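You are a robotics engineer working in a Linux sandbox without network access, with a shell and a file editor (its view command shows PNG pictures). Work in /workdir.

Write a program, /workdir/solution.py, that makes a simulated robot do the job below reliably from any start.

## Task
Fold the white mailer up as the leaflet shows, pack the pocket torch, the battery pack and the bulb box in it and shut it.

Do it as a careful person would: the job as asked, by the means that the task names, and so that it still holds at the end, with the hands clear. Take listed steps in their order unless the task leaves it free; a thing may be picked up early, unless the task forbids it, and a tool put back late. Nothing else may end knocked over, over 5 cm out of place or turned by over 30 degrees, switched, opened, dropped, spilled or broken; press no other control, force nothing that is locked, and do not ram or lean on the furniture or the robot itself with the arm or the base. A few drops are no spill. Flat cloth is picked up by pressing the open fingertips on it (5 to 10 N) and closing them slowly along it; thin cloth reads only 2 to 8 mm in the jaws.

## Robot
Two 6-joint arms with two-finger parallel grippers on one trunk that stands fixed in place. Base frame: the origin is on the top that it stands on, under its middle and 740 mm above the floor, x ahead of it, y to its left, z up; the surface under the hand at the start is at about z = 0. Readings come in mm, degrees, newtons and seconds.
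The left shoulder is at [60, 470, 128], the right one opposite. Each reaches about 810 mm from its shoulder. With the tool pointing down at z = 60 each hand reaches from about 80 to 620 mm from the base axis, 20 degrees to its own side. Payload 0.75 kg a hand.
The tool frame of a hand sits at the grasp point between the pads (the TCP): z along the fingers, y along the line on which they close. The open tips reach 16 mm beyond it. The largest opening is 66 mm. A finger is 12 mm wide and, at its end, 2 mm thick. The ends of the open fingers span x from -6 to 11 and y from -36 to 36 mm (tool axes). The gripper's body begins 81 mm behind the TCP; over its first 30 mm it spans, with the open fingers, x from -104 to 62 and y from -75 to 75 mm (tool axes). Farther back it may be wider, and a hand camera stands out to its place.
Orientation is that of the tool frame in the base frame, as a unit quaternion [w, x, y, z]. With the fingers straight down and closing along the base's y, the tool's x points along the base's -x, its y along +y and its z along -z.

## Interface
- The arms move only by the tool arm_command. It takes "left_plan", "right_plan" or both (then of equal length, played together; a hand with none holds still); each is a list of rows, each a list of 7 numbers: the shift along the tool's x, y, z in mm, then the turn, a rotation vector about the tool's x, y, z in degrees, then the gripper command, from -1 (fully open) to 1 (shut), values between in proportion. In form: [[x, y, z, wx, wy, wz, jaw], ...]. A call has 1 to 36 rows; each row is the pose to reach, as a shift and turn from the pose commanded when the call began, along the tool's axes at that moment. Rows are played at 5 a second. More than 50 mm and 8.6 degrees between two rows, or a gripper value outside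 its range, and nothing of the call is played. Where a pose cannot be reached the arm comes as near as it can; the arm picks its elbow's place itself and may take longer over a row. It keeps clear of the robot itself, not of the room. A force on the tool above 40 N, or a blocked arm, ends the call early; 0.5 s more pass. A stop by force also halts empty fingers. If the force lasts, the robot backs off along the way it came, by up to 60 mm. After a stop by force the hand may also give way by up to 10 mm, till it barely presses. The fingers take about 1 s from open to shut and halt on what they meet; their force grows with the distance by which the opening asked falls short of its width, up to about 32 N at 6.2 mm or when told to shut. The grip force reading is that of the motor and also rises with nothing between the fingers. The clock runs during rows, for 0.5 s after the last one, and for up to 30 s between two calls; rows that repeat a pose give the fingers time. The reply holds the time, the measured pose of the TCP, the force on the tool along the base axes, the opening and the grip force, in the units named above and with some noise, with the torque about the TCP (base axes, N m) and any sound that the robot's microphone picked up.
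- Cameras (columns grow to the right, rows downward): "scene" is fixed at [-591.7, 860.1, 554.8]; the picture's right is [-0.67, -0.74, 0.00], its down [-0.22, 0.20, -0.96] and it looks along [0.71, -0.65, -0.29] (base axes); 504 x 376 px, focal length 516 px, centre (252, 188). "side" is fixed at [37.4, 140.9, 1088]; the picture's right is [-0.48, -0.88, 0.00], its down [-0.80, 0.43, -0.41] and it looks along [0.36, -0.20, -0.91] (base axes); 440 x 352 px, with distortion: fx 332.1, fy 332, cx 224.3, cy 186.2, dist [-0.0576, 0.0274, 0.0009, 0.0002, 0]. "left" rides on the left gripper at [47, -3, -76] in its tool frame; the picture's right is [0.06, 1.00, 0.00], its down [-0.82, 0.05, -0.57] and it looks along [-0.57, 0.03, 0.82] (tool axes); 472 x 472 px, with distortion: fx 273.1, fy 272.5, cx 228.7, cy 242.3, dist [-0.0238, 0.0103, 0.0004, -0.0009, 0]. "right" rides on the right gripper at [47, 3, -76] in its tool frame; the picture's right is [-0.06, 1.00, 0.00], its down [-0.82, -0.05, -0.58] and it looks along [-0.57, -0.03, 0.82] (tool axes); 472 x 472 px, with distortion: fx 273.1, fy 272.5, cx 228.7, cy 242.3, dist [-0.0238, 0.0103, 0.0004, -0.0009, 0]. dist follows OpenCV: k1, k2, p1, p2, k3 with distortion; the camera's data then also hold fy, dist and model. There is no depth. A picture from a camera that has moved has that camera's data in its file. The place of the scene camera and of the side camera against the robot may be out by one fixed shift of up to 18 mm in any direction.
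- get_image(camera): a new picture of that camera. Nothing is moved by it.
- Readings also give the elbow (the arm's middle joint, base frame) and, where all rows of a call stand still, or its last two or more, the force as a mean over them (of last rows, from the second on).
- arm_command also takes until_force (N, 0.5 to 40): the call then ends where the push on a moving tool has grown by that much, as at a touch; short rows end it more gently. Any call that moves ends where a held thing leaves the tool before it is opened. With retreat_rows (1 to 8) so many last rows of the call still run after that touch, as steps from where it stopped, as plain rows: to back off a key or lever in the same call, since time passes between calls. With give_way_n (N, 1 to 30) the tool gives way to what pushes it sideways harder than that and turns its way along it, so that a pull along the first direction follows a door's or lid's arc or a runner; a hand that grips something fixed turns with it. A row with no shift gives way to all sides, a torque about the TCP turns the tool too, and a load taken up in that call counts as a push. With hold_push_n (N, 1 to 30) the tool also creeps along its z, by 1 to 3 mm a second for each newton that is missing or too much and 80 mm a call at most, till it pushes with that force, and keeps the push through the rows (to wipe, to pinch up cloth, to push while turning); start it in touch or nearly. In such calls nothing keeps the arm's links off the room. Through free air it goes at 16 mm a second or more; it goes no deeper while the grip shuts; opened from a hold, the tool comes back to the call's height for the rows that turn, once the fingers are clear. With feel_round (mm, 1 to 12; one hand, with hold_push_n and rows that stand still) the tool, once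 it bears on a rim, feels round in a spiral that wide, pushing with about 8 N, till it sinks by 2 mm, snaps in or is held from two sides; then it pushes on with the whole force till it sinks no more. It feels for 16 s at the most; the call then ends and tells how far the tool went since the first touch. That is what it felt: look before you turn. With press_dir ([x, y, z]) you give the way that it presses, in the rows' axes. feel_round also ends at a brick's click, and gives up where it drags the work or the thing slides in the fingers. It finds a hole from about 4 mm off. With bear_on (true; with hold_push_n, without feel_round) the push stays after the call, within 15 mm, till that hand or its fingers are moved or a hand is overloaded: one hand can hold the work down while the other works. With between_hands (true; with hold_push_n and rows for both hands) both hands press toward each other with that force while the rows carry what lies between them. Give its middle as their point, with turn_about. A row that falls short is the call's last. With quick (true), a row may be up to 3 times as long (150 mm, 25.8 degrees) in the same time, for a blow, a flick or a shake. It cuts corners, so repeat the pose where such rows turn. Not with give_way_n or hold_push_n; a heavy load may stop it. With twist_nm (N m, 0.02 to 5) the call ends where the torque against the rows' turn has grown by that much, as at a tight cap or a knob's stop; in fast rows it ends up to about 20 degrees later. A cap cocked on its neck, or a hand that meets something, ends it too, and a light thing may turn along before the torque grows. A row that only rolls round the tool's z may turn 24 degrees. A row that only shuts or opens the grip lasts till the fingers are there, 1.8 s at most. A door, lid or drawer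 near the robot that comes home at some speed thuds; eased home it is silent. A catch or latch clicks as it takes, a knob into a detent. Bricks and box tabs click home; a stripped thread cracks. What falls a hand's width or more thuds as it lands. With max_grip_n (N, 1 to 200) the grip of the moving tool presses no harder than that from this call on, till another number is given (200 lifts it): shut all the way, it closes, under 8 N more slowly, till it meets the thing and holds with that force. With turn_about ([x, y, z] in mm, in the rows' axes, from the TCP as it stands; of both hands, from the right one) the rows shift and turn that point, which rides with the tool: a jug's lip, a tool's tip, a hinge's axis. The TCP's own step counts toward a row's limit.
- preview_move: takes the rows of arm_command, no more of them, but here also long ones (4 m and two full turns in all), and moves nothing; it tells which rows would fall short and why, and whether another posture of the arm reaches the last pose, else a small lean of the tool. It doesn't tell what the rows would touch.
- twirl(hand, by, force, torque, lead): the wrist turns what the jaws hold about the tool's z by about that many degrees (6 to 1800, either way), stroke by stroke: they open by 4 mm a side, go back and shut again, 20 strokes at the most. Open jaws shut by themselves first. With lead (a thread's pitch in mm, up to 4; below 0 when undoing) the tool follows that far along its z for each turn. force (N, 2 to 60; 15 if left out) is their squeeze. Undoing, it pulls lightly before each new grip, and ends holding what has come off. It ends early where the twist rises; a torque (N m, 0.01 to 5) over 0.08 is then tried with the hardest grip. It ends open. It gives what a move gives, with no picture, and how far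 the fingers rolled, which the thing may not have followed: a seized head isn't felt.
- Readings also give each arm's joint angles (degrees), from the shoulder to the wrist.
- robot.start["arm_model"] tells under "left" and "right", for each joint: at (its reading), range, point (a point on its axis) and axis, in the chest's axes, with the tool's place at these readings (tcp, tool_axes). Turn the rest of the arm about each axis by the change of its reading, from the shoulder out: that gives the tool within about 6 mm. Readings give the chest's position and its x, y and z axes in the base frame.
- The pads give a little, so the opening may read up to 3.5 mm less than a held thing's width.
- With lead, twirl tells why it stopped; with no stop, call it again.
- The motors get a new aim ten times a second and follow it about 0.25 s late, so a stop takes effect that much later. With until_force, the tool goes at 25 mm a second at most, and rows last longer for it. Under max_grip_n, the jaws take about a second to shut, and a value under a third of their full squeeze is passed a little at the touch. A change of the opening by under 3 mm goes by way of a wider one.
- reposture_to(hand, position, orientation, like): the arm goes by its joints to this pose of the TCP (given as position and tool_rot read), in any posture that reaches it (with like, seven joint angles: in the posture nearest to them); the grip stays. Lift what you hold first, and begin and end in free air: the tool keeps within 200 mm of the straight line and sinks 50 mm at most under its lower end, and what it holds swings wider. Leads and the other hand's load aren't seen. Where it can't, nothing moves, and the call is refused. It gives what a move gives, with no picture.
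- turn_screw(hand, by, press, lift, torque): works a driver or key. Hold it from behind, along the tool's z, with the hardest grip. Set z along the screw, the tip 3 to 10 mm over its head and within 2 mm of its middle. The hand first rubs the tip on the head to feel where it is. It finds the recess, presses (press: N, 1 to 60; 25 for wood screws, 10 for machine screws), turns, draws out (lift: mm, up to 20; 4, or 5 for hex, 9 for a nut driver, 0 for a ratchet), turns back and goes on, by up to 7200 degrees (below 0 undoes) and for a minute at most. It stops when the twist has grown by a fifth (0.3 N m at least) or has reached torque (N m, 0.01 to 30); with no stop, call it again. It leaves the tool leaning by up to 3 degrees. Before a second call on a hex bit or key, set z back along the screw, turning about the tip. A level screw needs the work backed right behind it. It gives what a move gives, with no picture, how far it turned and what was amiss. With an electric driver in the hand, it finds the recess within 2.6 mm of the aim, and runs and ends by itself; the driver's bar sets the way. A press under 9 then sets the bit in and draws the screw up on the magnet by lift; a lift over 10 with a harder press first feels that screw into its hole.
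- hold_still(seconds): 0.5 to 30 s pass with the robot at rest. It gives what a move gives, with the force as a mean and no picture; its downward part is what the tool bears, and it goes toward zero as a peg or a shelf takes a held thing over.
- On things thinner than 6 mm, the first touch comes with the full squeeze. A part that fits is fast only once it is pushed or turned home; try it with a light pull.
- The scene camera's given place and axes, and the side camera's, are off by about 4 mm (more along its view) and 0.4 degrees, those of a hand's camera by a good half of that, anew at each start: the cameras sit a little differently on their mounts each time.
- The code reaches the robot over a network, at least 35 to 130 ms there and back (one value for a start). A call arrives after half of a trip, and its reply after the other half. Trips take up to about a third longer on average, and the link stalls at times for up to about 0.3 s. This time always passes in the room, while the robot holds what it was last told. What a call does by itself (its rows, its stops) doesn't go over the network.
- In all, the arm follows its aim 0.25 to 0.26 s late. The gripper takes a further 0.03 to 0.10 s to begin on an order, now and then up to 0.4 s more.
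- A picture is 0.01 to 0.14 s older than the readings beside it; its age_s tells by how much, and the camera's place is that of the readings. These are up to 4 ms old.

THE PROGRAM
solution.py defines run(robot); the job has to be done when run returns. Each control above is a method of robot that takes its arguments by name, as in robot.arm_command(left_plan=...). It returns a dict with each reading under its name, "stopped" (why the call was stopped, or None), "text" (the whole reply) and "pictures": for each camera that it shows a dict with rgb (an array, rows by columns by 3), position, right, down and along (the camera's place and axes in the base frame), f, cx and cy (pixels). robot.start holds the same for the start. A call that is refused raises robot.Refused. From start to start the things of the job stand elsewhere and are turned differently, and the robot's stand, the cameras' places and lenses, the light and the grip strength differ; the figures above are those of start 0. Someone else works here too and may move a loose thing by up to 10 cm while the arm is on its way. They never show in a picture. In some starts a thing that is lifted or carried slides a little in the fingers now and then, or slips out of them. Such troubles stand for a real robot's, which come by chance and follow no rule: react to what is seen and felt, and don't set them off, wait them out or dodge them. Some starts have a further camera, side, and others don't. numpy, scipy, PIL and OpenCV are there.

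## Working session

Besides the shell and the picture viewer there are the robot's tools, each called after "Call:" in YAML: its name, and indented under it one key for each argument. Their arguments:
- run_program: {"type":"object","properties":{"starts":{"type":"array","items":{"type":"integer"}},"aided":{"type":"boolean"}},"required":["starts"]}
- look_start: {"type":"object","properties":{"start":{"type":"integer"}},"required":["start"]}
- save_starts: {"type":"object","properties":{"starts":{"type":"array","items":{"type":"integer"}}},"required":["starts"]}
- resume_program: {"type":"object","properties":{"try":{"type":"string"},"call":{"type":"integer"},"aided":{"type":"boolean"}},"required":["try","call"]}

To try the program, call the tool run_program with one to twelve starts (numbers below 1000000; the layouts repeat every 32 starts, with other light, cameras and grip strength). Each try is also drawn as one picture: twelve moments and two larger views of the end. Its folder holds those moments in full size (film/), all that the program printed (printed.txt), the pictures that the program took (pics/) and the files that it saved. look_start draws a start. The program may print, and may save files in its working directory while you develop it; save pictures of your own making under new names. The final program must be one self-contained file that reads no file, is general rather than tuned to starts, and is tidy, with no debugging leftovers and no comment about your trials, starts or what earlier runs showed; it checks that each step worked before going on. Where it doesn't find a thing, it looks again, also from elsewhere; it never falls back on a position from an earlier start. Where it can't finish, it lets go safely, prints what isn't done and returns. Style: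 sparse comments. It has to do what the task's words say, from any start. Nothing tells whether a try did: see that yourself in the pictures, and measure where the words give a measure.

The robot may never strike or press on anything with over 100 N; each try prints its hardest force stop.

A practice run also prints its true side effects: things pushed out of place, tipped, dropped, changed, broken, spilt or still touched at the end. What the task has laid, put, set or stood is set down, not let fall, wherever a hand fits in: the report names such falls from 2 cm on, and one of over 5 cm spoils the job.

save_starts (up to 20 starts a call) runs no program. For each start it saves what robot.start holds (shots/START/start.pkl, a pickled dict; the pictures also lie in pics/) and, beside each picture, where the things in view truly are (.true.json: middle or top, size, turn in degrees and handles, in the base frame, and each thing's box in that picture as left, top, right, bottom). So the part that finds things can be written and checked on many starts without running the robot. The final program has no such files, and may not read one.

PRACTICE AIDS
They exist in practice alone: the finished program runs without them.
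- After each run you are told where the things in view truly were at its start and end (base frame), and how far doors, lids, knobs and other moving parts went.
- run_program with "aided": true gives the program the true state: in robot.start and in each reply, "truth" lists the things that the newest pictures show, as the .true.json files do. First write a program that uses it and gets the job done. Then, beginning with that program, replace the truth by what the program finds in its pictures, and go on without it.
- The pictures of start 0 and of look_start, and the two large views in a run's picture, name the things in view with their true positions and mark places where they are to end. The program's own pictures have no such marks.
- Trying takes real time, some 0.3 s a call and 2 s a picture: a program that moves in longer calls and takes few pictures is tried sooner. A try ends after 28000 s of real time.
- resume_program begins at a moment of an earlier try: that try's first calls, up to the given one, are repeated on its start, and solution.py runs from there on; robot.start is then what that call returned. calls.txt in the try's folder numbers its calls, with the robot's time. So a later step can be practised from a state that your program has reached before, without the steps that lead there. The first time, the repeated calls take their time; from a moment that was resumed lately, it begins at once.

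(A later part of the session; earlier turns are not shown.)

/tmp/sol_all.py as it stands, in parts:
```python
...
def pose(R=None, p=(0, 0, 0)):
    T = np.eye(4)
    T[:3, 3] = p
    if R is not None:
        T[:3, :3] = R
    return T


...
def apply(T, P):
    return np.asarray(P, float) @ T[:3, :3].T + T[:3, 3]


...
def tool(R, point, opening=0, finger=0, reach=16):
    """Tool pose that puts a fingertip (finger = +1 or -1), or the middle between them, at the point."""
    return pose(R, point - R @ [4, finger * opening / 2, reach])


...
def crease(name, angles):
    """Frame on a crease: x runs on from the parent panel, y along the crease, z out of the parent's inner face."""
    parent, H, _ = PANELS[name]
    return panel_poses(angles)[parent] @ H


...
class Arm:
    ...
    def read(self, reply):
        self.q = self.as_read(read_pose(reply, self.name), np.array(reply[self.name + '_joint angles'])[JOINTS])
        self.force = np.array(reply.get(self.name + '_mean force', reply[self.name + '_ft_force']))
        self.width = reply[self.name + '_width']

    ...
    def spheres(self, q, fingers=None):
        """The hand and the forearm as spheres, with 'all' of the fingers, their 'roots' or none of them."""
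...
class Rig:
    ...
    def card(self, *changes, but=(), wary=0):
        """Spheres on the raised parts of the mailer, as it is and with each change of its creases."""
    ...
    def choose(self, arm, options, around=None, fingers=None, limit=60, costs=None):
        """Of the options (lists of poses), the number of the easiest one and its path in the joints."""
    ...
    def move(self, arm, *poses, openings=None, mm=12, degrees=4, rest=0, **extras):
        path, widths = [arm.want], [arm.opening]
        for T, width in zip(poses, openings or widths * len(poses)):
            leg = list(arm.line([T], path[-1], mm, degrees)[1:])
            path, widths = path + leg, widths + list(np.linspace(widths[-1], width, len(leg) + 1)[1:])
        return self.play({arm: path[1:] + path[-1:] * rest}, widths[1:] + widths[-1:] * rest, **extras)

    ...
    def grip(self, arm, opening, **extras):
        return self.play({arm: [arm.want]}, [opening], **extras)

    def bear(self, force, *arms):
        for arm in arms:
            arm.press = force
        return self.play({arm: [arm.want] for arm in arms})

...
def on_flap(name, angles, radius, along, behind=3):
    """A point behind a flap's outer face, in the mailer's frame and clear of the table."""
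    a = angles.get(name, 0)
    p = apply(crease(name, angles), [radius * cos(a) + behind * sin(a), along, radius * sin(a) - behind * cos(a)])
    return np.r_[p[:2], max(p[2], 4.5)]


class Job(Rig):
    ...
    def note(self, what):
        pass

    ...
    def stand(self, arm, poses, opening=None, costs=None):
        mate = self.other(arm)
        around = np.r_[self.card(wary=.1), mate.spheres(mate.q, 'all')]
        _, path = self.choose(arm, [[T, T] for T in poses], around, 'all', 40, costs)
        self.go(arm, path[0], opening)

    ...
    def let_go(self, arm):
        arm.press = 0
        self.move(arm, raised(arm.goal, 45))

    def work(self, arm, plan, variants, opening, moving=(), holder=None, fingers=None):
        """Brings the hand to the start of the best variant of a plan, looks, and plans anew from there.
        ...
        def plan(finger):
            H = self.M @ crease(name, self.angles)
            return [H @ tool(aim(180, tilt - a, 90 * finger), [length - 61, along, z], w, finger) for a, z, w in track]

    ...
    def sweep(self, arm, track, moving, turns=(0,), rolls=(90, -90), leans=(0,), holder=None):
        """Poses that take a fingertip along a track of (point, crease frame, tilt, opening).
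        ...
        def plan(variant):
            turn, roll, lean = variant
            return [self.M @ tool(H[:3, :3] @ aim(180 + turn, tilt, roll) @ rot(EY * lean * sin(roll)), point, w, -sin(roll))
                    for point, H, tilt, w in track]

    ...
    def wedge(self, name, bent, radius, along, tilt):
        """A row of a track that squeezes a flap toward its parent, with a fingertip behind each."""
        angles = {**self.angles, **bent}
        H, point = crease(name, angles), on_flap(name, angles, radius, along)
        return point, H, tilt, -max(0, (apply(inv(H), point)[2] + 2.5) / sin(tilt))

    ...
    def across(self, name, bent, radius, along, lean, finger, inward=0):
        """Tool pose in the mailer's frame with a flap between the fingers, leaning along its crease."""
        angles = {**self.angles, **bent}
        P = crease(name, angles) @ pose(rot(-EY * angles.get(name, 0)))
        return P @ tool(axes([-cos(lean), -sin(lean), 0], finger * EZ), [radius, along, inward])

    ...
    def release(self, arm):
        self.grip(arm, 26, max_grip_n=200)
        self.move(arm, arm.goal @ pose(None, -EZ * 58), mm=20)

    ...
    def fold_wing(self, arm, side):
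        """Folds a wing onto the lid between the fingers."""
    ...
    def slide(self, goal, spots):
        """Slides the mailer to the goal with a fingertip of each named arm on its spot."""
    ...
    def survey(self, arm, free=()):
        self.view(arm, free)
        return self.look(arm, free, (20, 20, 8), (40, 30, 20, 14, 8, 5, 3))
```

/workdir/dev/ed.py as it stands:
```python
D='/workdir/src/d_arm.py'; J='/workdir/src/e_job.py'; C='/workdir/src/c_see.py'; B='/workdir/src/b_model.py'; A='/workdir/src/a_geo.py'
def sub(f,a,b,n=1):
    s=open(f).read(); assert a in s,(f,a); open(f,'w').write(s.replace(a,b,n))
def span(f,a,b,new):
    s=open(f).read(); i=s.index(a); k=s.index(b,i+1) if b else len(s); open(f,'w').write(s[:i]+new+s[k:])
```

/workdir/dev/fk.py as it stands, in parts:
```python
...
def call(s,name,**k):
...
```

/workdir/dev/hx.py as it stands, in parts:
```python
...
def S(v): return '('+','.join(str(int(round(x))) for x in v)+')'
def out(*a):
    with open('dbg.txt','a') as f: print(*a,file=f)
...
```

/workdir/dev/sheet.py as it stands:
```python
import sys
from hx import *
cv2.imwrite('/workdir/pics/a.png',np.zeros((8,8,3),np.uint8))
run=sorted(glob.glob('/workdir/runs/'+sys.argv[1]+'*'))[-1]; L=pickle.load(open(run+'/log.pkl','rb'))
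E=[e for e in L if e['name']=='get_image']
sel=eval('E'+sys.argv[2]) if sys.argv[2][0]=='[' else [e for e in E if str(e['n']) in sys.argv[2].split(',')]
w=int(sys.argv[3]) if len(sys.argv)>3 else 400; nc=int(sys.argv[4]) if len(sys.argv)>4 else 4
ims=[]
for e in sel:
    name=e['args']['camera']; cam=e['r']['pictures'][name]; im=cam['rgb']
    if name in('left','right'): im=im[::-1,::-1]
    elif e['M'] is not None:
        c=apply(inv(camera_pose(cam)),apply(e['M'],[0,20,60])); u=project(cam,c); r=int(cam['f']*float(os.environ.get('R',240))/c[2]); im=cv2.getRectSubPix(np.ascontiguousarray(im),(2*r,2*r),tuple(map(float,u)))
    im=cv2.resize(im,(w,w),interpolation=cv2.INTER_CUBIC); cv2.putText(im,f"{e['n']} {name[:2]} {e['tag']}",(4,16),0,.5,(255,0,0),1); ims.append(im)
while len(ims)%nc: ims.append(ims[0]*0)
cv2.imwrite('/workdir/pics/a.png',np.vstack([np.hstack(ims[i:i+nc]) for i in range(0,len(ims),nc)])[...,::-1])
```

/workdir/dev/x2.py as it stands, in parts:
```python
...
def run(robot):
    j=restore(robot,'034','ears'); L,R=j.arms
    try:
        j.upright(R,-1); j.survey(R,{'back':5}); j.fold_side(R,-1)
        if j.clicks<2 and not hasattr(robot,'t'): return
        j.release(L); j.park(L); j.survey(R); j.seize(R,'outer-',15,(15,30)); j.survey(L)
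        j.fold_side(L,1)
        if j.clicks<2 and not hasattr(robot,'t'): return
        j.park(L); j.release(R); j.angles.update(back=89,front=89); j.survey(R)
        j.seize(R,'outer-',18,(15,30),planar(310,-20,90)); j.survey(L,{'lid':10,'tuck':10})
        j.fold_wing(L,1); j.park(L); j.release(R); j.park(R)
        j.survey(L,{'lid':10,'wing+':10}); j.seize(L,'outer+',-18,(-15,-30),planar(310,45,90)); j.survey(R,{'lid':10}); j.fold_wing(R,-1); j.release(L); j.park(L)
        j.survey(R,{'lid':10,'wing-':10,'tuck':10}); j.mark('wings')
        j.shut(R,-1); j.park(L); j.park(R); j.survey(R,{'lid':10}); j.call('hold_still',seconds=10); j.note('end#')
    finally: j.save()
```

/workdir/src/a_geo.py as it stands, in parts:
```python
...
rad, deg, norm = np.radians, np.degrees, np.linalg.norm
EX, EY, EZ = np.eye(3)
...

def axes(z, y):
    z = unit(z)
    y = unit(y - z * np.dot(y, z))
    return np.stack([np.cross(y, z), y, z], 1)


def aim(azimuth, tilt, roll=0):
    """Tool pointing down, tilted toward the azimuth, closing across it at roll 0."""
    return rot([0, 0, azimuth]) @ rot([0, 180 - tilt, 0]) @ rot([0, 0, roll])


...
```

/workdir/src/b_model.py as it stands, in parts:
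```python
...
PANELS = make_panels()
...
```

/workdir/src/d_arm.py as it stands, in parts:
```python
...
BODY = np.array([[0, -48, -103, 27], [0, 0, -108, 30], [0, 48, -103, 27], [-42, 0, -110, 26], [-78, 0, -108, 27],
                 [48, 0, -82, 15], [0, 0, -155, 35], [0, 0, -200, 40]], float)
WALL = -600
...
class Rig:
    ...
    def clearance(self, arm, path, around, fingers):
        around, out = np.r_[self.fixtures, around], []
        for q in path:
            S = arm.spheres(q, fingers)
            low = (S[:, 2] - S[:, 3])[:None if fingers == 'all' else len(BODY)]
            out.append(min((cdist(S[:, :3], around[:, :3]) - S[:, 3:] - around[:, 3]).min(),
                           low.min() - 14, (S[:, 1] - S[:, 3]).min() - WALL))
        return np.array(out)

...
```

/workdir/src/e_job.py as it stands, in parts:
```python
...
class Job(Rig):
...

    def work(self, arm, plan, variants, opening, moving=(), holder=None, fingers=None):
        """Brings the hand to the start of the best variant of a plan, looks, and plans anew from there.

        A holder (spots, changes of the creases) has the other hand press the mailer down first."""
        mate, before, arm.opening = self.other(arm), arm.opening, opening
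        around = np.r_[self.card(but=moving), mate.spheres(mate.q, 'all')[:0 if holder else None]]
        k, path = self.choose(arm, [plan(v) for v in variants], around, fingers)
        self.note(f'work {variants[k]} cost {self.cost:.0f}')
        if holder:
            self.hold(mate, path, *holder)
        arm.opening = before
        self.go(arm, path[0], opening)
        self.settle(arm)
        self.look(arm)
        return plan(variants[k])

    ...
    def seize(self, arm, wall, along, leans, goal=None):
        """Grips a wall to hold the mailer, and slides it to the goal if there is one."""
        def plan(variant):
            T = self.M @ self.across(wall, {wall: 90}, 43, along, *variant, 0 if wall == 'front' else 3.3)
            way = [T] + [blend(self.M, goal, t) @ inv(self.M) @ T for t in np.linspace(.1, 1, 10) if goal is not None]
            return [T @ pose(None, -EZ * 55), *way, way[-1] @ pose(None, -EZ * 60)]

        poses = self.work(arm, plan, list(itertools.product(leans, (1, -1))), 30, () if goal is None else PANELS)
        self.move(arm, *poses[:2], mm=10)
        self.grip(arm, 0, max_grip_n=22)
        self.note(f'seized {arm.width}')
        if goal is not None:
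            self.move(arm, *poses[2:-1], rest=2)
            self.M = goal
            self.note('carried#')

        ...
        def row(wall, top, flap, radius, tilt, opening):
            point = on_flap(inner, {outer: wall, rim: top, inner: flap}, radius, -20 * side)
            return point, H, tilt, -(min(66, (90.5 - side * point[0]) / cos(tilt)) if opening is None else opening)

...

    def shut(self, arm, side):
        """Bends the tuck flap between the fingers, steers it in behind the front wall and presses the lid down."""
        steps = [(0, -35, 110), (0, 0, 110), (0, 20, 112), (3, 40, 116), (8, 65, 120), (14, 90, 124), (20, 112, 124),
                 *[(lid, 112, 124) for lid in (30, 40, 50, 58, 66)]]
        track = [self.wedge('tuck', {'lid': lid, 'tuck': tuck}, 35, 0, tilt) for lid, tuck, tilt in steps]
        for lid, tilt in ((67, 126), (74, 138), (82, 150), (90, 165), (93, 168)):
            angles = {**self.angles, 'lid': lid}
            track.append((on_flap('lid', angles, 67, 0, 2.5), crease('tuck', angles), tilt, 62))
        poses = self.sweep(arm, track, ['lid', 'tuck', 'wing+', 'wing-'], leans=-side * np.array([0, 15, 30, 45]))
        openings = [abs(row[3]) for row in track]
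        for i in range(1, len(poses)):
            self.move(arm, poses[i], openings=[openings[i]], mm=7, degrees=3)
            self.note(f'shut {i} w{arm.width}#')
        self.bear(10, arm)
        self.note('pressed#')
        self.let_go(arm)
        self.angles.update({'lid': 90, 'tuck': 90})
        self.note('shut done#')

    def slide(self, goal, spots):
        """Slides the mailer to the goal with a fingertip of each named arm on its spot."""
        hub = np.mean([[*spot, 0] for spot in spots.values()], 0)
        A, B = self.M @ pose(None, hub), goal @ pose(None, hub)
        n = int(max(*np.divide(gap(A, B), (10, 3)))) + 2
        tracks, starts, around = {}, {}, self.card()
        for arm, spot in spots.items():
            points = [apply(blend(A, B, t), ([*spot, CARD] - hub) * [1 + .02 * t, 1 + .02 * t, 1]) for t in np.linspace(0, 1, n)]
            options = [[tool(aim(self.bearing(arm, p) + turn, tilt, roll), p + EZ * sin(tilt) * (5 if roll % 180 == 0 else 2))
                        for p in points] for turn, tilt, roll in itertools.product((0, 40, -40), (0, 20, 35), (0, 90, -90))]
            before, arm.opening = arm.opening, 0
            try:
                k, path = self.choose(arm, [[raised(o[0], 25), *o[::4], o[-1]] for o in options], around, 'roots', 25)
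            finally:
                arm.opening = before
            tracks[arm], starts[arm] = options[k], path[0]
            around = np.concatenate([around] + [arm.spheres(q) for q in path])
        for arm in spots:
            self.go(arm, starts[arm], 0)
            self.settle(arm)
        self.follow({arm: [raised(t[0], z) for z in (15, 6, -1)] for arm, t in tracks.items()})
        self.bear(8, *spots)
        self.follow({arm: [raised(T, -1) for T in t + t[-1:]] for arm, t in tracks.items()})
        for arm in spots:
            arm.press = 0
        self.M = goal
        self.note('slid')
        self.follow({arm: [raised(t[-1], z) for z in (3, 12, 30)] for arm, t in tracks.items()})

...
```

View /workdir/pics/a.png

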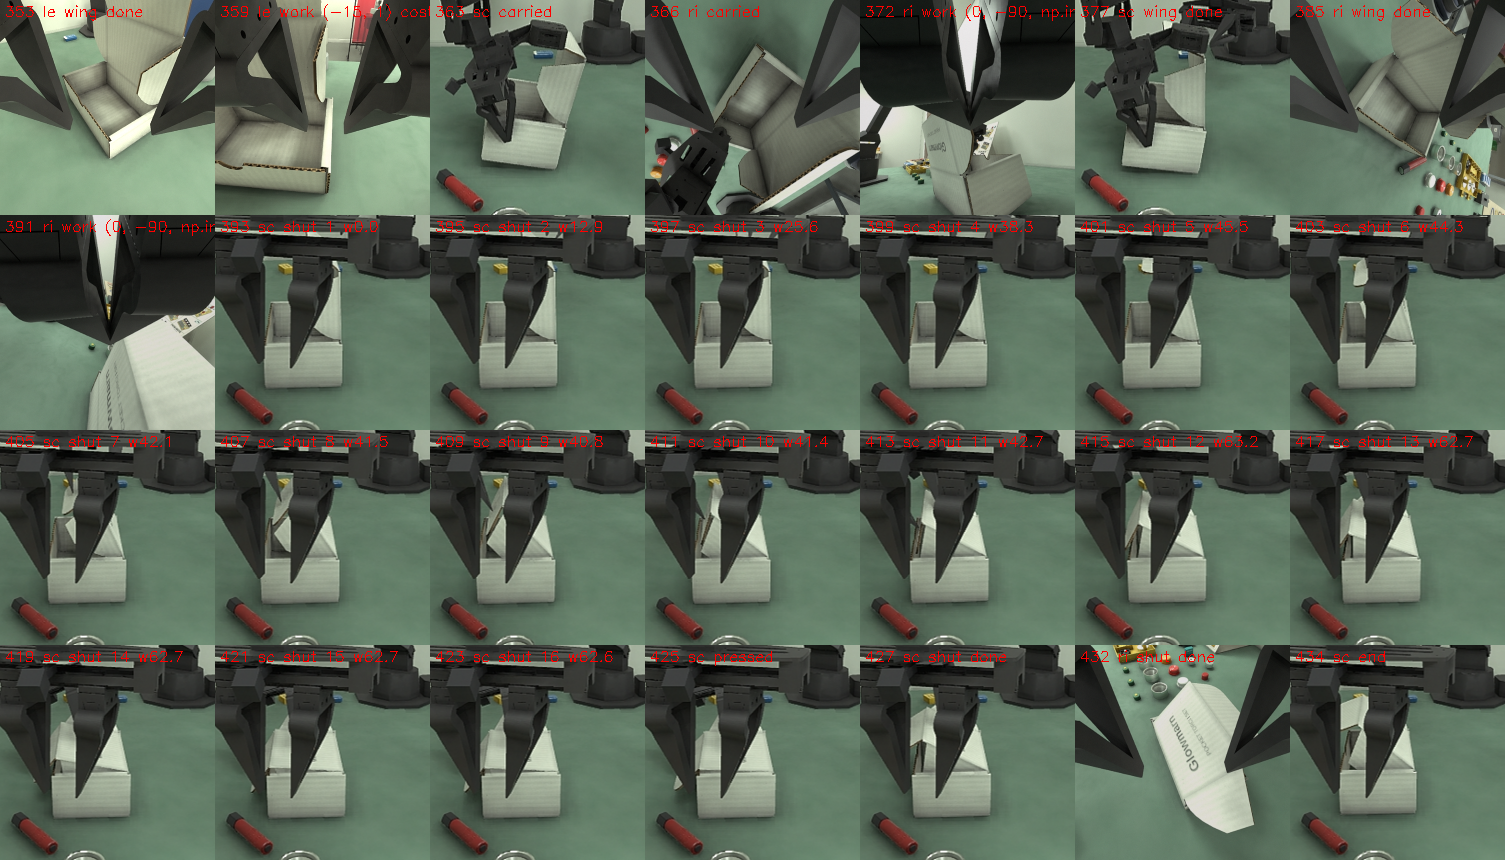

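```bash
cd /workdir/dev; python3 - <<'E'
from ed import *
sub(J,"def work(self, arm, plan, variants, opening, moving=(), holder=None, fingers=None):","def work(self, arm, plan, variants, opening, moving=(), holder=None, fingers=None, costs=None):")
sub(J,"k, path = self.choose(arm, [plan(v) for v in variants], around, fingers)","k, path = self.choose(arm, [plan(v) for v in variants], around, fingers, costs=costs)")
sub(J,"""        poses = self.work(arm, plan, list(itertools.product(leans, (1, -1))), 30, () if goal is None else PANELS)
""","""        variants, card = list(itertools.product(leans, (1, -1))), self.card(wary=.04)
        room = [min(distance(np.c_[apply(T, BODY[:, :3]), BODY[:, 3]], card) for T in plan(v)[:2]) for v in variants]
        poses = self.work(arm, plan, variants, 30, PANELS, costs=2 * np.maximum(0, 20 - np.array(room)))
""")
sub(D,"""            out.append(min((cdist(S[:, :3], around[:, :3]) - S[:, 3:] - around[:, 3]).min(),
                           low.min() - 14, (S[:, 1] - S[:, 3]).min() - WALL))""","""            out.append(min(distance(S, around), low.min() - 14, (S[:, 1] - S[:, 3]).min() - WALL))""")
sub(A,"def axes(z, y):",'''def distance(A, B):
    """The least distance between two sets of spheres."""
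    return (cdist(A[:, :3], B[:, :3]) - A[:, 3:] - B[:, 3]).min()


def axes(z, y):''')
span(J,"        steps = [(0, -35, 110)","    def slide(",'''        steps = [(0, -35, 110), (0, 0, 110), (0, 20, 112), (3, 40, 116), (8, 65, 120), (14, 90, 124), (20, 112, 124),
                 *[(lid, 118, 124) for lid in (30, 40, 50, 58, 64, 69)]]
        track = [self.wedge('tuck', {'lid': lid, 'tuck': tuck}, 33, 0, tilt) for lid, tuck, tilt in steps]
        for lid, tilt in ((72, 126), (77, 138), (83, 150), (90, 165), (93, 168)):
            angles = {**self.angles, 'lid': lid}
            track.append((on_flap('lid', angles, 67, 0, 2.5), crease('tuck', angles), tilt, 62))
        poses = self.sweep(arm, track, ['lid', 'tuck', 'wing+', 'wing-'], leans=-side * np.array([0, 15, 30, 45]))
        openings, lag = [abs(row[3]) for row in track], np.zeros(3)
        for i in range(1, len(poses)):
            self.move(arm, pose(None, lag) @ poses[i], openings=[openings[i]], mm=7, degrees=3)
            if 4 < i < 16:
                lag += .7 * (poses[i] - arm.at)[:3, 3]
            self.note(f'shut {i} w{arm.width}#')
        self.bear(10, arm)
        self.note('pressed#')
        self.call('hold_still', seconds=10)
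        self.let_go(arm)
        self.angles.update({'lid': 90, 'tuck': 90})
        self.note('shut done#')

''')
E
sed -i "s/(-15,-30)/(-15,-30,-42)/; s/(15,30)/(15,30,42)/g; s/j.release(L); j.park(L)$/j.release(L); j.survey(L); j.stand(L,[tool(aim(-20,0,0),[380,440,200])])/; s/j.shut(R,-1); j.park(L);/j.shut(R,-1);/" x2.py; cat x2.py; WHY=22 TOP=2 python3 fk.py x2 2 'look,turn' 2>&1 | cut -c1-170 | grep -v shut| tail -30
```

```text
from hx import *
def run(robot):
    j=restore(robot,'034','ears'); L,R=j.arms
    try:
        j.upright(R,-1); j.survey(R,{'back':5}); j.fold_side(R,-1)
        if j.clicks<2 and not hasattr(robot,'t'): return
        j.release(L); j.park(L); j.survey(R); j.seize(R,'outer-',15,(15,30,42)); j.survey(L)
        j.fold_side(L,1)
        if j.clicks<2 and not hasattr(robot,'t'): return
        j.park(L); j.release(R); j.angles.update(back=89,front=89); j.survey(R)
        j.seize(R,'outer-',18,(15,30,42),planar(310,-20,90)); j.survey(L,{'lid':10,'tuck':10})
        j.fold_wing(L,1); j.park(L); j.release(R); j.park(R)
        j.survey(L,{'lid':10,'wing+':10}); j.seize(L,'outer+',-18,(-15,-30,-42),planar(310,45,90)); j.survey(R,{'lid':10}); j.fold_wing(R,-1); j.release(L); j.survey(L); j.stand(L,[tool(aim(-20,0,0),[380,440,200])])
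        j.survey(R,{'lid':10,'wing-':10,'tuck':10}); j.mark('wings')
        j.shut(R,-1); j.park(R); j.survey(R,{'lid':10}); j.call('hold_still',seconds=10); j.note('end#')
    finally: j.save()
244 rim: r(-89,-20,34) e(0,0,0) F(-2,3,0)
245 rolled: r(-75,-20,18) e(0,0,0) F(-2,3,0)
263 side done: r(-85,-20,105) e(0,0,0) F(-2,3,0)
271 work (15, 1) cost 2:
276 seized 66.2: r(-85,-15,44) e(0,0,0) F(-2,3,0)
      1 fast 5 room 22 q5 54 clear 3 at 18/31 sph0 3 vs (84,-24,60) q(55,23,96,0,58,47)
      0 fast 5 room 23 q5 54 clear -16 at 17/31 sph4 -16 vs (120,54,126) q(56,22,98,0,58,-132)
279 work -1 cost 28:
286 prised 2.3: l(183,-15,18) e(0,0,0) F(1,0,5)
288 work (0, -90, 0) cost 16:
297 rim: l(89,-20,34) e(0,0,0) F(1,0,5)
298 rolled: l(75,-20,18) e(0,0,0) F(1,0,5)
316 side done: l(85,-20,105) e(0,0,0) F(1,0,5)
322 work (30, 1) cost 1:
327 seized 66.2: r(-85,-18,45) e(0,0,0) F(-2,3,0)
329 carried: r(-85,-18,44) e(0,0,0) F(-2,3,0)
332 work (0, 90, np.int64(15)) cost 7:
337 wing over: l(34,49,118) e(0,0,0) F(1,0,5)
341 wing done: l(125,63,133) e(0,0,0) F(1,0,5)
348 work (-30, 1) cost 17:
354 seized 2.3: l(85,-18,45) e(0,0,0) F(1,0,5)
356 carried: l(85,-18,45) e(0,0,0) F(1,0,5)
359 work (0, -90, np.int64(-15)) cost 7:
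364 wing over: r(-34,49,118) e(0,0,0) F(-2,3,0)
368 wing done: r(-125,63,133) e(0,0,0) F(-2,3,0)
MARK wings 379 clock [267.20000000000016]
379 work (0, -90, np.int64(30)) cost 4:
419 pressed: r(0,-44,57) e(0,0,0) F(-2,3,0)
428 end: r(-79,47,161) e(0,0,0) F(-2,3,0)
time 299 cpu 6
```

```bash
cd /workdir; cat solution.py; grep -n "costs=2" src/e_job.py; ls runs | tail -2
```

```text
import sys; sys.path.insert(0,'/workdir/dev'); sys.dont_write_bytecode=True
from x2 import run
234:        poses = self.work(arm, plan, variants, 30, PANELS, costs=2 * np.maximum(0, 20 - np.array(room)))
039_start2
040_start2
```

Call:
resume_program:
  try: "034_start2"
  call: 215
  aided: true

```text
start 2: the program ran to its end; ended at 731 s after 230 calls; force stops 1, the hardest at 46 N; side effects: none; picture: runs/041_start2/film.png
truly, at the start (base frame, mm): white mailer middle [247.0, -228.0, 2.0], turned -22.0 degrees; pocket torch middle [390.0, 185.0, 9.0], turned -54.0 degrees; white mailer inside top [249.0, -225.0, 3.0], turned -22.0 degrees; battery pack middle [231.0, -447.0, 8.0], turned 1.0 degrees; bulb box middle [353.0, -453.0, 8.0], turned 112.0 degrees; white mailer tuck flap middle [340.0, -2.0, 2.0], turned to -0.0 degrees (shut 90.0, open 0.0); white mailer lid middle [311.0, -74.0, 2.0], turned to -0.0 degrees (shut 90.0, open 0.0); white mailer left lid wing middle [218.0, -36.0, 2.0], turned to 0.0 degrees (shut 90.0, open 0.0); white mailer back wall middle [279.0, -150.0, 2.0], turned to -0.0 degrees (shut 90.0, open 0.0); white mailer left back ear middle [179.0, -111.0, 2.0], turned to 0.0 degrees (shut 90.0, open 0.0); white mailer right lid wing middle [403.0, -112.0, 2.0], turned to 0.0 degrees (shut 90.0, open 0.0); white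 mailer right front ear middle [316.0, -346.0, 2.0], turned to -0.0 degrees (shut 90.0, open 0.0); white mailer right back ear middle [379.0, -193.0, 2.0], turned to 0.0 degrees (shut 90.0, open 0.0); white mailer right inner wall middle [422.0, -300.0, 2.0], turned to 0.0 degrees (shut 90.0, open 0.0); white mailer right wall top middle [391.0, -287.0, 2.0], turned to 0.0 degrees (shut 90.0, open 0.0); white mailer right outer wall middle [358.0, -274.0, 2.0], turned to -0.0 degrees (shut 90.0, open 0.0)
truly, at the end (base frame, mm): white mailer middle [395.0, 57.0, 2.0], turned 87.0 degrees; pocket torch middle [391.0, 189.0, 9.0], turned -50.0 degrees; white mailer inside top [391.0, 58.0, 3.0], turned 87.0 degrees; battery pack middle [231.0, -447.0, 8.0], turned 1.0 degrees; bulb box middle [353.0, -453.0, 8.0], turned 112.0 degrees; white mailer lid middle [385.0, 58.0, 94.0], turned to 53.3 degrees (shut 90.0, open 0.0); white mailer left lid wing middle [394.0, -18.0, 75.0], turned to 94.1 degrees (shut 90.0, open 0.0); white mailer left wall top middle [390.0, -28.0, 65.0], turned to 84.1 degrees (shut 90.0, open 0.0); white mailer left back ear middle [361.0, -26.0, 31.0], turned to 89.5 degrees (shut 90.0, open 0.0); white mailer back wall middle [343.0, 60.0, 33.0], turned to 91.2 degrees (shut 90.0, open 0.0); white mailer left inner wall middle [390.0, -24.0, 34.0], turned to 95.2 degrees (shut 90.0, open 0.0); white mailer left outer wall middle [390.0, -31.0, 33.0], turned to 89.6 degrees (shut 90.0, open 0.0); white mailer tuck flap middle [452.0, 54.0, 133.0], turned to 15.1 degrees (shut 90.0, open 0.0); lens disc middle [408.0, 435.0, 9.0], turned -90.0 degrees; white mailer left front ear middle [419.0, -29.0, 31.0], turned to 89.5 degrees (shut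 90.0, open 0.0); reflector cup middle [328.0, 435.0, 12.0], turned -90.0 degrees
truly, parts that move: white mailer tuck flap turns from 90 (shut) to 0 (open) degrees: -0 at the start, -0 to 20 on the way, 15.1 at the end; white mailer lid turns from 90 (shut) to 0 (open) degrees: -0 at the start, -2.9 to 88 on the way, 53.3 at the end; white mailer left lid wing turns from 90 (shut) to 0 (open) degrees: 0 at the start, 0 to 162.1 on the way, 94.1 at the end; white mailer back wall turns from 90 (shut) to 0 (open) degrees: -0 at the start, -0 to 92.6 on the way, 91.2 at the end; white mailer left back ear turns from 90 (shut) to 0 (open) degrees: 0 at the start, 0 to 90 on the way, 89.5 at the end; white mailer right lid wing turns from 90 (shut) to 0 (open) degrees: 0 at the start, 0 to 166.4 on the way, 96.8 at the end; white mailer right front ear turns from 90 (shut) to 0 (open) degrees: -0 at the start, -0 to 90 on the way, 89.5 at the end; white mailer right back ear turns from 90 (shut) to 0 (open) degrees: 0 at the start, 0 to 90 on the way, 89.5 at the end
```

```bash
cd /workdir; awk '/side done/{n++} n>=2' runs/041*/dbg.txt | cut -c1-150; R=170 python3 dev/sheet.py 041 '[-32:-8]' 250 6
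```

```text
323 side done: i+=99 M(3,1,-1) l(85,-20,103) e(0,0,-2) F(1,0,-4)
330 look 146 0.67 : i-=96 M(1,-1,0)
330 work (30, 1) cost 2: M(1,-1,0)
335 look 51 0.66 : M(1,-2,0)
337 seized 8.6: M(2,-2,0) r(-84,-17,44) e(1,1,-1) F(4,-5,0)
339 carried: M(2,-2,0) r(-85,-17,44) e(0,1,0) F(-6,6,0)
342 look 124 0.60 lid~-5 tuck~22: M(1,-1,0)
342 work (0, 90, np.int64(15)) cost 7: M(1,-1,0)
349 look 61 0.70 : M(-2,1,-1)
350 wing over: lid=-3 w+=166 M(-3,0,-1) l(36,50,117) e(2,-4,-1) F(5,2,3)
354 wing done: back=90 w+=97 M(-1,2,-1) l(123,69,134) e(-2,0,3) F(-4,-3,-4)
361 look 128 0.72 lid~0 wing+~99: lid=-1 M(3,-3,-1)
361 work (-30, 1) cost 16: M(3,-3,-1)
367 look 59 0.63 : M(2,-4,0)
369 seized 8.6: M(3,-4,0) l(86,-18,42) e(1,0,-3) F(-8,-7,0)
371 carried: M(2,-6,0) l(85,-19,43) e(0,-1,-1) F(-7,-7,0)
374 look 121 0.57 lid~1: M(1,-1,0)
374 work (0, -90, np.int64(-15)) cost 7: M(1,-1,0)
379 look 64 0.72 : M(5,0,0) t1
380 wing over: tuck=17 w-=162 M(9,-2,0) r(-36,46,115) e(-2,-3,-2) F(-2,1,0)
384 wing done: w-=94 M(9,-1,0) t1 r(-124,64,131) e(1,2,-2) F(4,-3,-2)
389 look 103 0.61 : M(1,-4,0)
395 look 175 0.76 lid~3 wing-~96 tuck~22: M(2,-5,1)
MARK wings 395 clock [670.7]
395 work (0, -90, np.int64(30)) cost 4: M(2,-5,1)
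399 look 59 0.78 : M(-3,-3,2)
401 shut 1 w0.1: M(-3,-3,2) r(1,59,198) e(1,0,-1) F(-8,2,-3)
403 shut 2 w12.1: M(-3,-3,2) r(0,52,195) e(0,-1,-1) F(-1,-1,2)
405 shut 3 w24.0: lid=2 M(-1,-14,0) r(1,41,187) e(1,0,-1) F(0,1,2)
407 shut 4 w36.5: M(-1,-36,-1) r(1,29,171) e(1,1,0) F(1,1,3)
409 shut 5 w42.9: lid=5 M(-2,-50,0) r(2,17,159) e(1,-1,7) F(-5,3,6)
411 shut 6 w42.1: lid=15 M(-2,-50,0) r(2,-1,157) e(2,-14,26) F(-5,1,12)
413 shut 7 w39.5: lid=44 r+=81 M(-1,-57,0) r(1,7,111) e(3,-7,4) F(-1,0,2)
415 shut 8 w39.5: M(-1,-57,0) r(-1,0,107) e(1,-1,0) F(-7,4,-1)
417 shut 9 w39.5: M(-1,-57,0) r(-1,-12,102) e(1,0,0) F(-7,6,0)
419 shut 10 w39.7: lid=57 M(0,-57,0) r(1,-18,98) e(1,0,4) F(-7,6,1)
421 shut 11 w39.0: lid=71 M(0,-57,0) r(1,-21,91) e(3,1,6) F(-7,6,3)
423 shut 12 w39.0: lid=86 M(0,-57,0) r(1,-25,83) e(3,0,8) F(-6,5,4)
425 shut 13 w60.2: lid=88 M(0,-57,0) r(7,-28,88) e(9,7,24) F(-7,7,13)
427 shut 14 w59.6: M(1,-60,1) r(6,-31,84) e(12,12,35) F(1,2,17)
429 shut 15 w59.5: tuck=15 M(3,-69,0) r(8,-39,81) e(18,12,46) F(2,1,22)
431 shut 16 w59.0: M(4,-76,-1) r(10,-44,76) e(24,12,57) F(1,3,27)
433 shut 17 w58.6: M(5,-77,-1) r(11,-46,76) e(25,10,59) F(-2,3,36)
  434 !! stopped in row 1 (right hand): the force on the tool passed its limit at 46 N (the readings are from after the stop); the commanded pose is n
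435 pressed: M(6,-78,-1) r(12,-45,77) e(0,0,0) F(-2,1,1)
439 shut done: lid=53 M(6,-81,-1) r(13,-44,117) e(1,1,-5) F(1,0,-3)
443 look 26 0.15 lid~77: M(6,-81,-1)
445 end: M(6,-81,-1) r(-78,45,160) e(3,1,-1) F(-1,1,0)
```

View /workdir/pics/a.png

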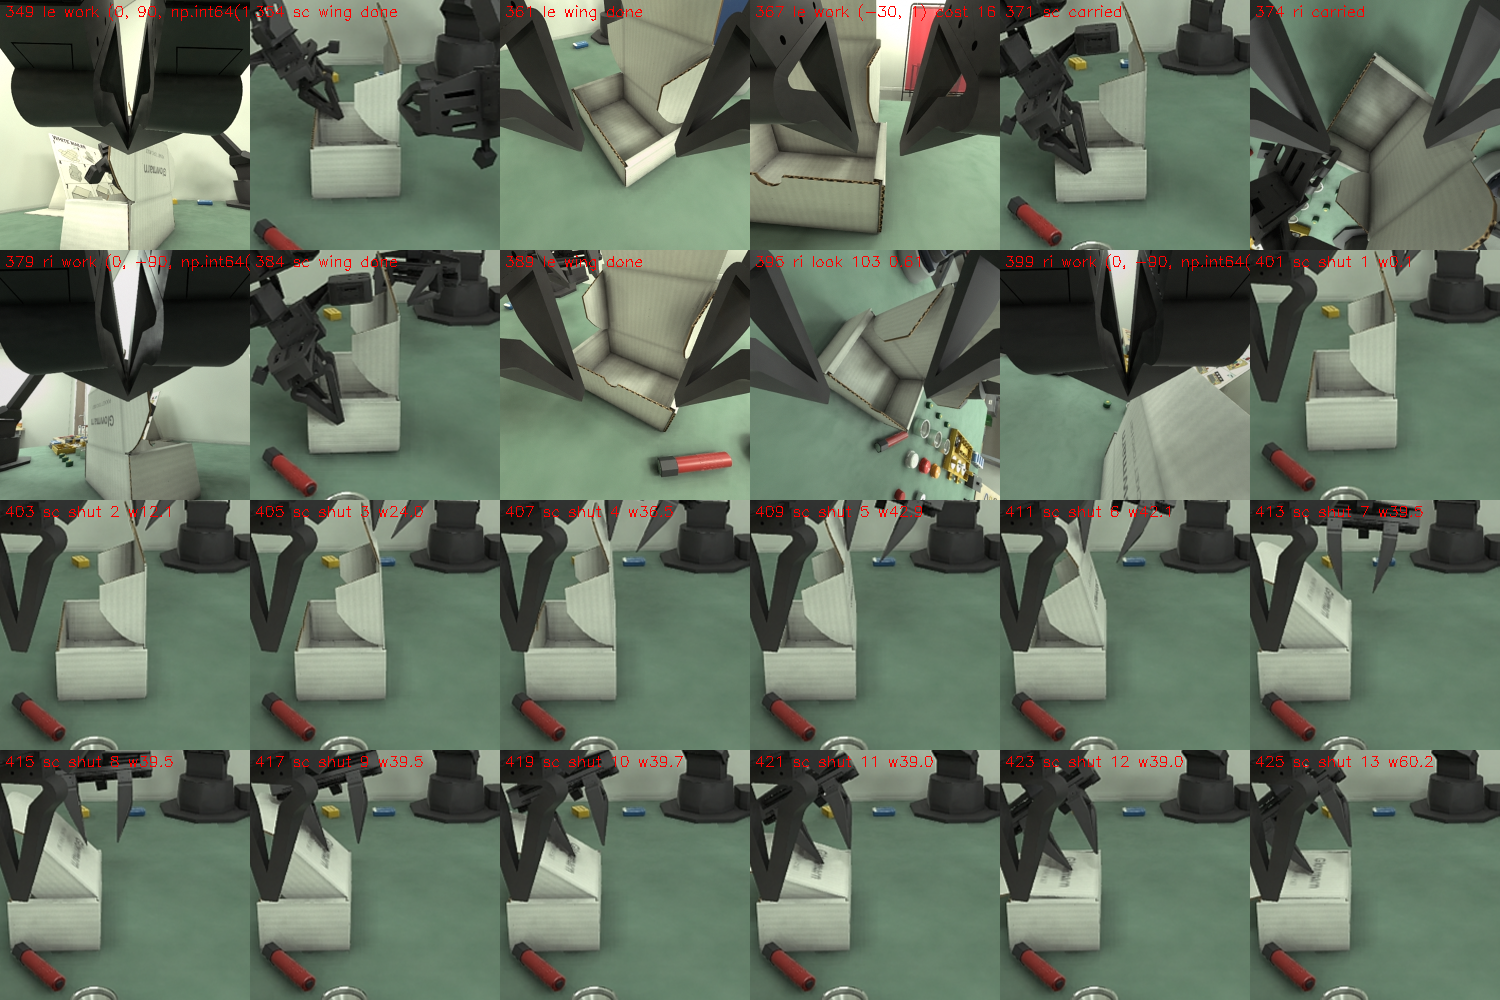

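```bash
cd /workdir/dev; python3 - <<'E'
from ed import *
span(J,"    def shut(self","        for lid, tilt in ((72",'''    def bend_tuck(self, arm, side):
        """Takes the tuck flap between the fingers and turns it over, with the lid leaning back."""
        def plan(variant):
            way = [self.M @ self.across('tuck', {'lid': lid, 'tuck': tuck}, 11, 0, *variant) for lid, tuck in steps]
            return [way[0] @ pose(None, -EZ * 85), *way, way[-1] @ pose(None, -EZ * 85)]

        lid, tuck = self.angles.get('lid', 0), self.angles['tuck']
        steps = [(lid, tuck), (-4, 40), (-8, 60), (-11, 80), (-13, 100), (-14, 118), (-14, 128), (-8, 95), (-3, 68)]
        poses = self.work(arm, plan, list(itertools.product(-side * np.array([40, 50]), (1, -1))), 40, ['lid', 'tuck'])
        self.move(arm, *poses[:2], mm=10)
        self.grip(arm, 0, max_grip_n=200)
        self.note(f'tuck held {arm.width}#')
        self.move(arm, *poses[2:8], mm=7, rest=20)
        self.note(f'tuck over {arm.width}#')
        self.move(arm, *poses[8:10], mm=10, degrees=6)
        self.grip(arm, 36)
        self.move(arm, poses[10], mm=15)
        self.angles.update(lid=-3, tuck=68)
        self.note('tuck done#')

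    def shut(self, arm, side):
        """Squeezes the tuck flap toward the lid, steers it in behind the front wall and presses the lid down."""
        start = self.angles['lid']
        steps = [(start, 70, 118), (start, 70, 118), (start + 3, 85, 120), (start + 8, 100, 124), (20, 112, 124),
                 *[(lid, 118, 124) for lid in (30, 40, 50, 58, 64, 69)]]
        track = [self.wedge('tuck', {'lid': lid, 'tuck': tuck}, 33, 0, tilt) for lid, tuck, tilt in steps]
''')
sub(J,"""        poses = self.sweep(arm, track, ['lid', 'tuck', 'wing+', 'wing-'], leans=-side * np.array([0, 15, 30, 45]))
""","""        track[0] = (track[0][0] + track[0][1][:3, :3] @ [28, 0, -35], *track[0][1:])
        poses = self.sweep(arm, track, ['lid', 'tuck', 'wing+', 'wing-'], leans=-side * np.array([0, 15, 30, 45]))
""")
sub(J,"""            if 4 < i < 16:
                lag += .7 * (poses[i] - arm.at)[:3, 3]
""","""            if 2 < i < 14:
                lag += .7 * (poses[i] - arm.at)[:3, 3]
                lag *= min(1, 14 / norm(lag))
""")
E
python3 - <<'E'
s=open('/workdir/dev/x2.py').read()
s=s.replace("j.fold_wing(R,-1); j.release(L); j.survey(L); j.stand(L,[tool(aim(-20,0,0),[380,440,200])])","j.fold_wing(R,-1); j.survey(R,{'lid':10,'tuck':10,'wing-':10}); j.bend_tuck(R,-1); j.release(L); j.stand(L,[tool(aim(-20,0,0),[480,300,260])])")
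s=s.replace("j.survey(R,{'lid':10}); j.fold_wing(R","j.survey(R,{'lid':10}); j.fold_wing(R")
open('/workdir/dev/x2.py','w').write(s)
E
WHY=20 TOP=3 python3 fk.py x2 2 'look,turn' 2>&1 | cut -c1-170 | awk '/wing done/{n++} n>=2' | head -50
```

```text
368 wing done: r(-125,63,133) e(0,0,0) F(-2,3,0)
      2 fast 5 room 24 q5 48 clear -14 at 21/32 sph2 -14 vs (-78,12,96) q(47,7,96,54,58,122)
      2 fast 5 room 12 q5 49 clear -14 at 21/32 sph2 -14 vs (-78,12,96) q(47,7,96,-126,-59,-58)
      1 fast 5 room 20 q5 59 clear -14 at 20/32 sph0 -14 vs (-84,0,66) q(49,14,78,41,69,-44)
373 work (np.int64(50), 1) cost 52:
380 tuck held 66.2: r(0,50,177) e(0,0,0) F(-2,3,0)
383 tuck over 66.2: r(0,70,158) e(0,0,0) F(-2,3,0)
387 tuck done: r(-65,2,195) e(0,0,0) F(-2,3,0)
MARK wings 394 clock [292.80000000000024]
394 work (0, -90, np.int64(30)) cost 6:
400 shut 1 w66.2: r(0,47,172) e(0,0,0) F(-2,3,0)
402 shut 2 w66.2: r(0,40,162) e(0,0,0) F(-2,3,0)
404 shut 3 w66.2: r(0,32,150) e(0,0,0) F(-2,3,0)
406 shut 4 w66.2: r(0,14,136) e(0,0,0) F(-2,3,0)
408 shut 5 w66.2: r(0,4,126) e(0,0,0) F(-2,3,0)
410 shut 6 w66.2: r(0,-6,116) e(0,0,0) F(-2,3,0)
412 shut 7 w66.2: r(0,-14,105) e(0,0,0) F(-2,3,0)
414 shut 8 w66.2: r(0,-19,95) e(0,0,0) F(-2,3,0)
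416 shut 9 w66.2: r(0,-22,87) e(0,0,0) F(-2,3,0)
418 shut 10 w66.2: r(0,-24,81) e(0,0,0) F(-2,3,0)
420 shut 11 w66.2: r(0,-34,71) e(0,0,0) F(-2,3,0)
422 shut 12 w66.2: r(0,-38,69) e(0,0,0) F(-2,3,0)
424 shut 13 w66.2: r(0,-41,65) e(0,0,0) F(-2,3,0)
426 shut 14 w66.2: r(0,-43,61) e(0,0,0) F(-2,3,0)
428 shut 15 w66.2: r(0,-44,57) e(0,0,0) F(-2,3,0)
430 pressed: r(0,-44,57) e(0,0,0) F(-2,3,0)
433 shut done: r(0,-44,102) e(0,0,0) F(-2,3,0)
439 end: r(-79,47,161) e(0,0,0) F(-2,3,0)
time 324 cpu 6
```

```bash
cd /workdir/dev; python3 - <<'E'
from ed import *
sub(J,"steps = [(lid, tuck), (-4, 40), (-8, 60), (-11, 80), (-13, 100), (-14, 118), (-14, 128), (-8, 95), (-3, 68)]","steps = [(lid, tuck), (-4, 35), (-8, 50), (-11, 65), (-13, 80), (-15, 95), (-16, 106), (-10, 80), (-4, 58)]")
sub(J,"self.angles.update(lid=-3, tuck=68)","self.angles.update(lid=-4, tuck=58)")
sub(J,"steps = [(start, 70, 118), (start, 70, 118), (start + 3, 85, 120), (start + 8, 100, 124), (20, 112, 124),","steps = [(start, tuck, 116), (start, tuck, 116), (start + 3, 80, 120), (start + 8, 100, 124), (20, 112, 124),")
sub(J,"start = self.angles['lid']\n","start, tuck = self.angles['lid'], self.angles['tuck']\n")
s=open('/workdir/dev/x2.py').read()
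s=s.replace("j.survey(R,{'lid':10}); j.fold_wing(R,-1); j.survey(R,{'lid':10,'tuck':10,'wing-':10}); j.bend_tuck(R,-1);","j.survey(R,{'lid':10,'tuck':10}); j.bend_tuck(R,-1); j.survey(R,{'lid':10,'tuck':10}); j.fold_wing(R,-1);")
open('/workdir/dev/x2.py','w').write(s)
E
WHY=15 TOP=3 python3 fk.py x2 2 'look,turn,shut' 2>&1 | cut -c1-170 | awk '/carried/{n++} n>=2' | head -50
```

```text
356 carried: l(85,-18,45) e(0,0,0) F(1,0,5)
      133 fast 0 room 15 q5 111 clear 37 at 0/3 sph12 37 vs (-66,36,210) q(41,53,31,57,111,53)
      134 fast 0 room 25 q5 80 clear 28 at 0/3 sph13 28 vs (-66,36,210) q(39,31,75,-116,-80,-109)
      134 fast 0 room 39 q5 79 clear 28 at 0/3 sph13 28 vs (-66,36,210) q(39,31,75,64,79,71)
      0 fast 5 room 13 q5 59 clear 8 at 17/27 sph4 8 vs (-120,54,144) q(49,13,81,-138,-70,-46)
      0 fast 5 room 28 q5 58 clear 8 at 17/27 sph4 8 vs (-120,54,144) q(49,13,81,42,69,134)
      2 fast 5 room 34 q5 48 clear 3 at 17/27 sph4 3 vs (-126,54,138) q(47,7,96,54,58,122)
359 work (np.int64(40), 1) cost 20:
367 tuck held 66.2: r(0,50,177) e(0,0,0) F(-2,3,0)
370 tuck over 66.2: r(0,72,162) e(0,0,0) F(-2,3,0)
374 tuck done: r(-55,2,212) e(0,0,0) F(-2,3,0)
378 work (0, -90, np.int64(-15)) cost 8:
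384 wing over: r(-34,53,118) e(0,0,0) F(-2,3,0)
388 wing done: r(-125,68,132) e(0,0,0) F(-2,3,0)
MARK wings 396 clock [295.20000000000016]
396 work (0, -90, np.int64(30)) cost 4:
432 pressed: r(0,-44,57) e(0,0,0) F(-2,3,0)
441 end: r(-79,47,161) e(0,0,0) F(-2,3,0)
time 326 cpu 6
```

Call:
resume_program:
  try: "034_start2"
  call: 215
  aided: true

```text
start 2: the program ran to its end; ended at 744 s after 236 calls; force stops 0; side effects: none; picture: runs/042_start2/film.png
truly, at the start (base frame, mm): white mailer middle [247.0, -228.0, 2.0], turned -22.0 degrees; pocket torch middle [390.0, 185.0, 9.0], turned -54.0 degrees; white mailer inside top [249.0, -225.0, 3.0], turned -22.0 degrees; battery pack middle [231.0, -447.0, 8.0], turned 1.0 degrees; bulb box middle [353.0, -453.0, 8.0], turned 112.0 degrees; white mailer tuck flap middle [340.0, -2.0, 2.0], turned to -0.0 degrees (shut 90.0, open 0.0); white mailer lid middle [311.0, -74.0, 2.0], turned to -0.0 degrees (shut 90.0, open 0.0); white mailer left lid wing middle [218.0, -36.0, 2.0], turned to 0.0 degrees (shut 90.0, open 0.0); white mailer back wall middle [279.0, -150.0, 2.0], turned to -0.0 degrees (shut 90.0, open 0.0); white mailer left back ear middle [179.0, -111.0, 2.0], turned to 0.0 degrees (shut 90.0, open 0.0); white mailer right lid wing middle [403.0, -112.0, 2.0], turned to 0.0 degrees (shut 90.0, open 0.0); white mailer right front ear middle [316.0, -346.0, 2.0], turned to -0.0 degrees (shut 90.0, open 0.0); white mailer right back ear middle [379.0, -193.0, 2.0], turned to 0.0 degrees (shut 90.0, open 0.0); white mailer right inner wall middle [422.0, -300.0, 2.0], turned to 0.0 degrees (shut 90.0, open 0.0); white mailer right wall top middle [391.0, -287.0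, 2.0], turned to 0.0 degrees (shut 90.0, open 0.0); white mailer right outer wall middle [358.0, -274.0, 2.0], turned to -0.0 degrees (shut 90.0, open 0.0)
truly, at the end (base frame, mm): white mailer middle [319.0, 47.0, 2.0], turned 91.0 degrees; pocket torch middle [390.0, 185.0, 9.0], turned -54.0 degrees; white mailer inside top [315.0, 47.0, 3.0], turned 91.0 degrees; battery pack middle [231.0, -447.0, 8.0], turned 1.0 degrees; bulb box middle [353.0, -453.0, 8.0], turned 112.0 degrees; white mailer left lid wing middle [321.0, -50.0, 75.0], turned to -25.6 degrees (shut 90.0, open 0.0); white mailer left wall top middle [321.0, -38.0, 64.0], turned to 94.9 degrees (shut 90.0, open 0.0); white mailer back wall middle [267.0, 46.0, 33.0], turned to 91.2 degrees (shut 90.0, open 0.0); white mailer left back ear middle [292.0, -38.0, 31.0], turned to 89.5 degrees (shut 90.0, open 0.0); white mailer lid middle [319.0, 47.0, 65.0], turned to 88.4 degrees (shut 90.0, open 0.0); white mailer left inner wall middle [321.0, -34.0, 33.0], turned to 84.4 degrees (shut 90.0, open 0.0); white mailer left outer wall middle [321.0, -41.0, 33.0], turned to 89.5 degrees (shut 90.0, open 0.0); white mailer left front ear middle [351.0, -37.0, 32.0], turned to 89.4 degrees (shut 90.0, open 0.0); white mailer right wall top middle [318.0, 133.0, 65.0], turned to 83.5 degrees (shut 90.0, open 0.0); white mailer right lid wing middle [318.0, 121.0, 42.0], turned to 97.1 degrees (shut 90.0, open 0.0); white mailer right back ear middle [289.0, 132.0, 31.0], turned to 89.5 degrees (shut 90.0, open 0.0)
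truly, parts that move: white mailer tuck flap turns from 90 (shut) to 0 (open) degrees: -0 at the start, -0 to 115.7 on the way, 91.2 at the end; white mailer lid turns from 90 (shut) to 0 (open) degrees: -0 at the start, -4.1 to 88.8 on the way, 88.4 at the end; white mailer left lid wing turns from 90 (shut) to 0 (open) degrees: 0 at the start, -25.9 to 7.9 on the way, -25.6 at the end; white mailer back wall turns from 90 (shut) to 0 (open) degrees: -0 at the start, -0 to 92.6 on the way, 91.2 at the end; white mailer left back ear turns from 90 (shut) to 0 (open) degrees: 0 at the start, 0 to 90 on the way, 89.5 at the end; white mailer right lid wing turns from 90 (shut) to 0 (open) degrees: 0 at the start, 0 to 169.2 on the way, 97.1 at the end; white mailer right front ear turns from 90 (shut) to 0 (open) degrees: -0 at the start, -0 to 90 on the way, 89.5 at the end; white mailer right back ear turns from 90 (shut) to 0 (open) degrees: 0 at the start, 0 to 90 on the way, 89.5 at the end
```

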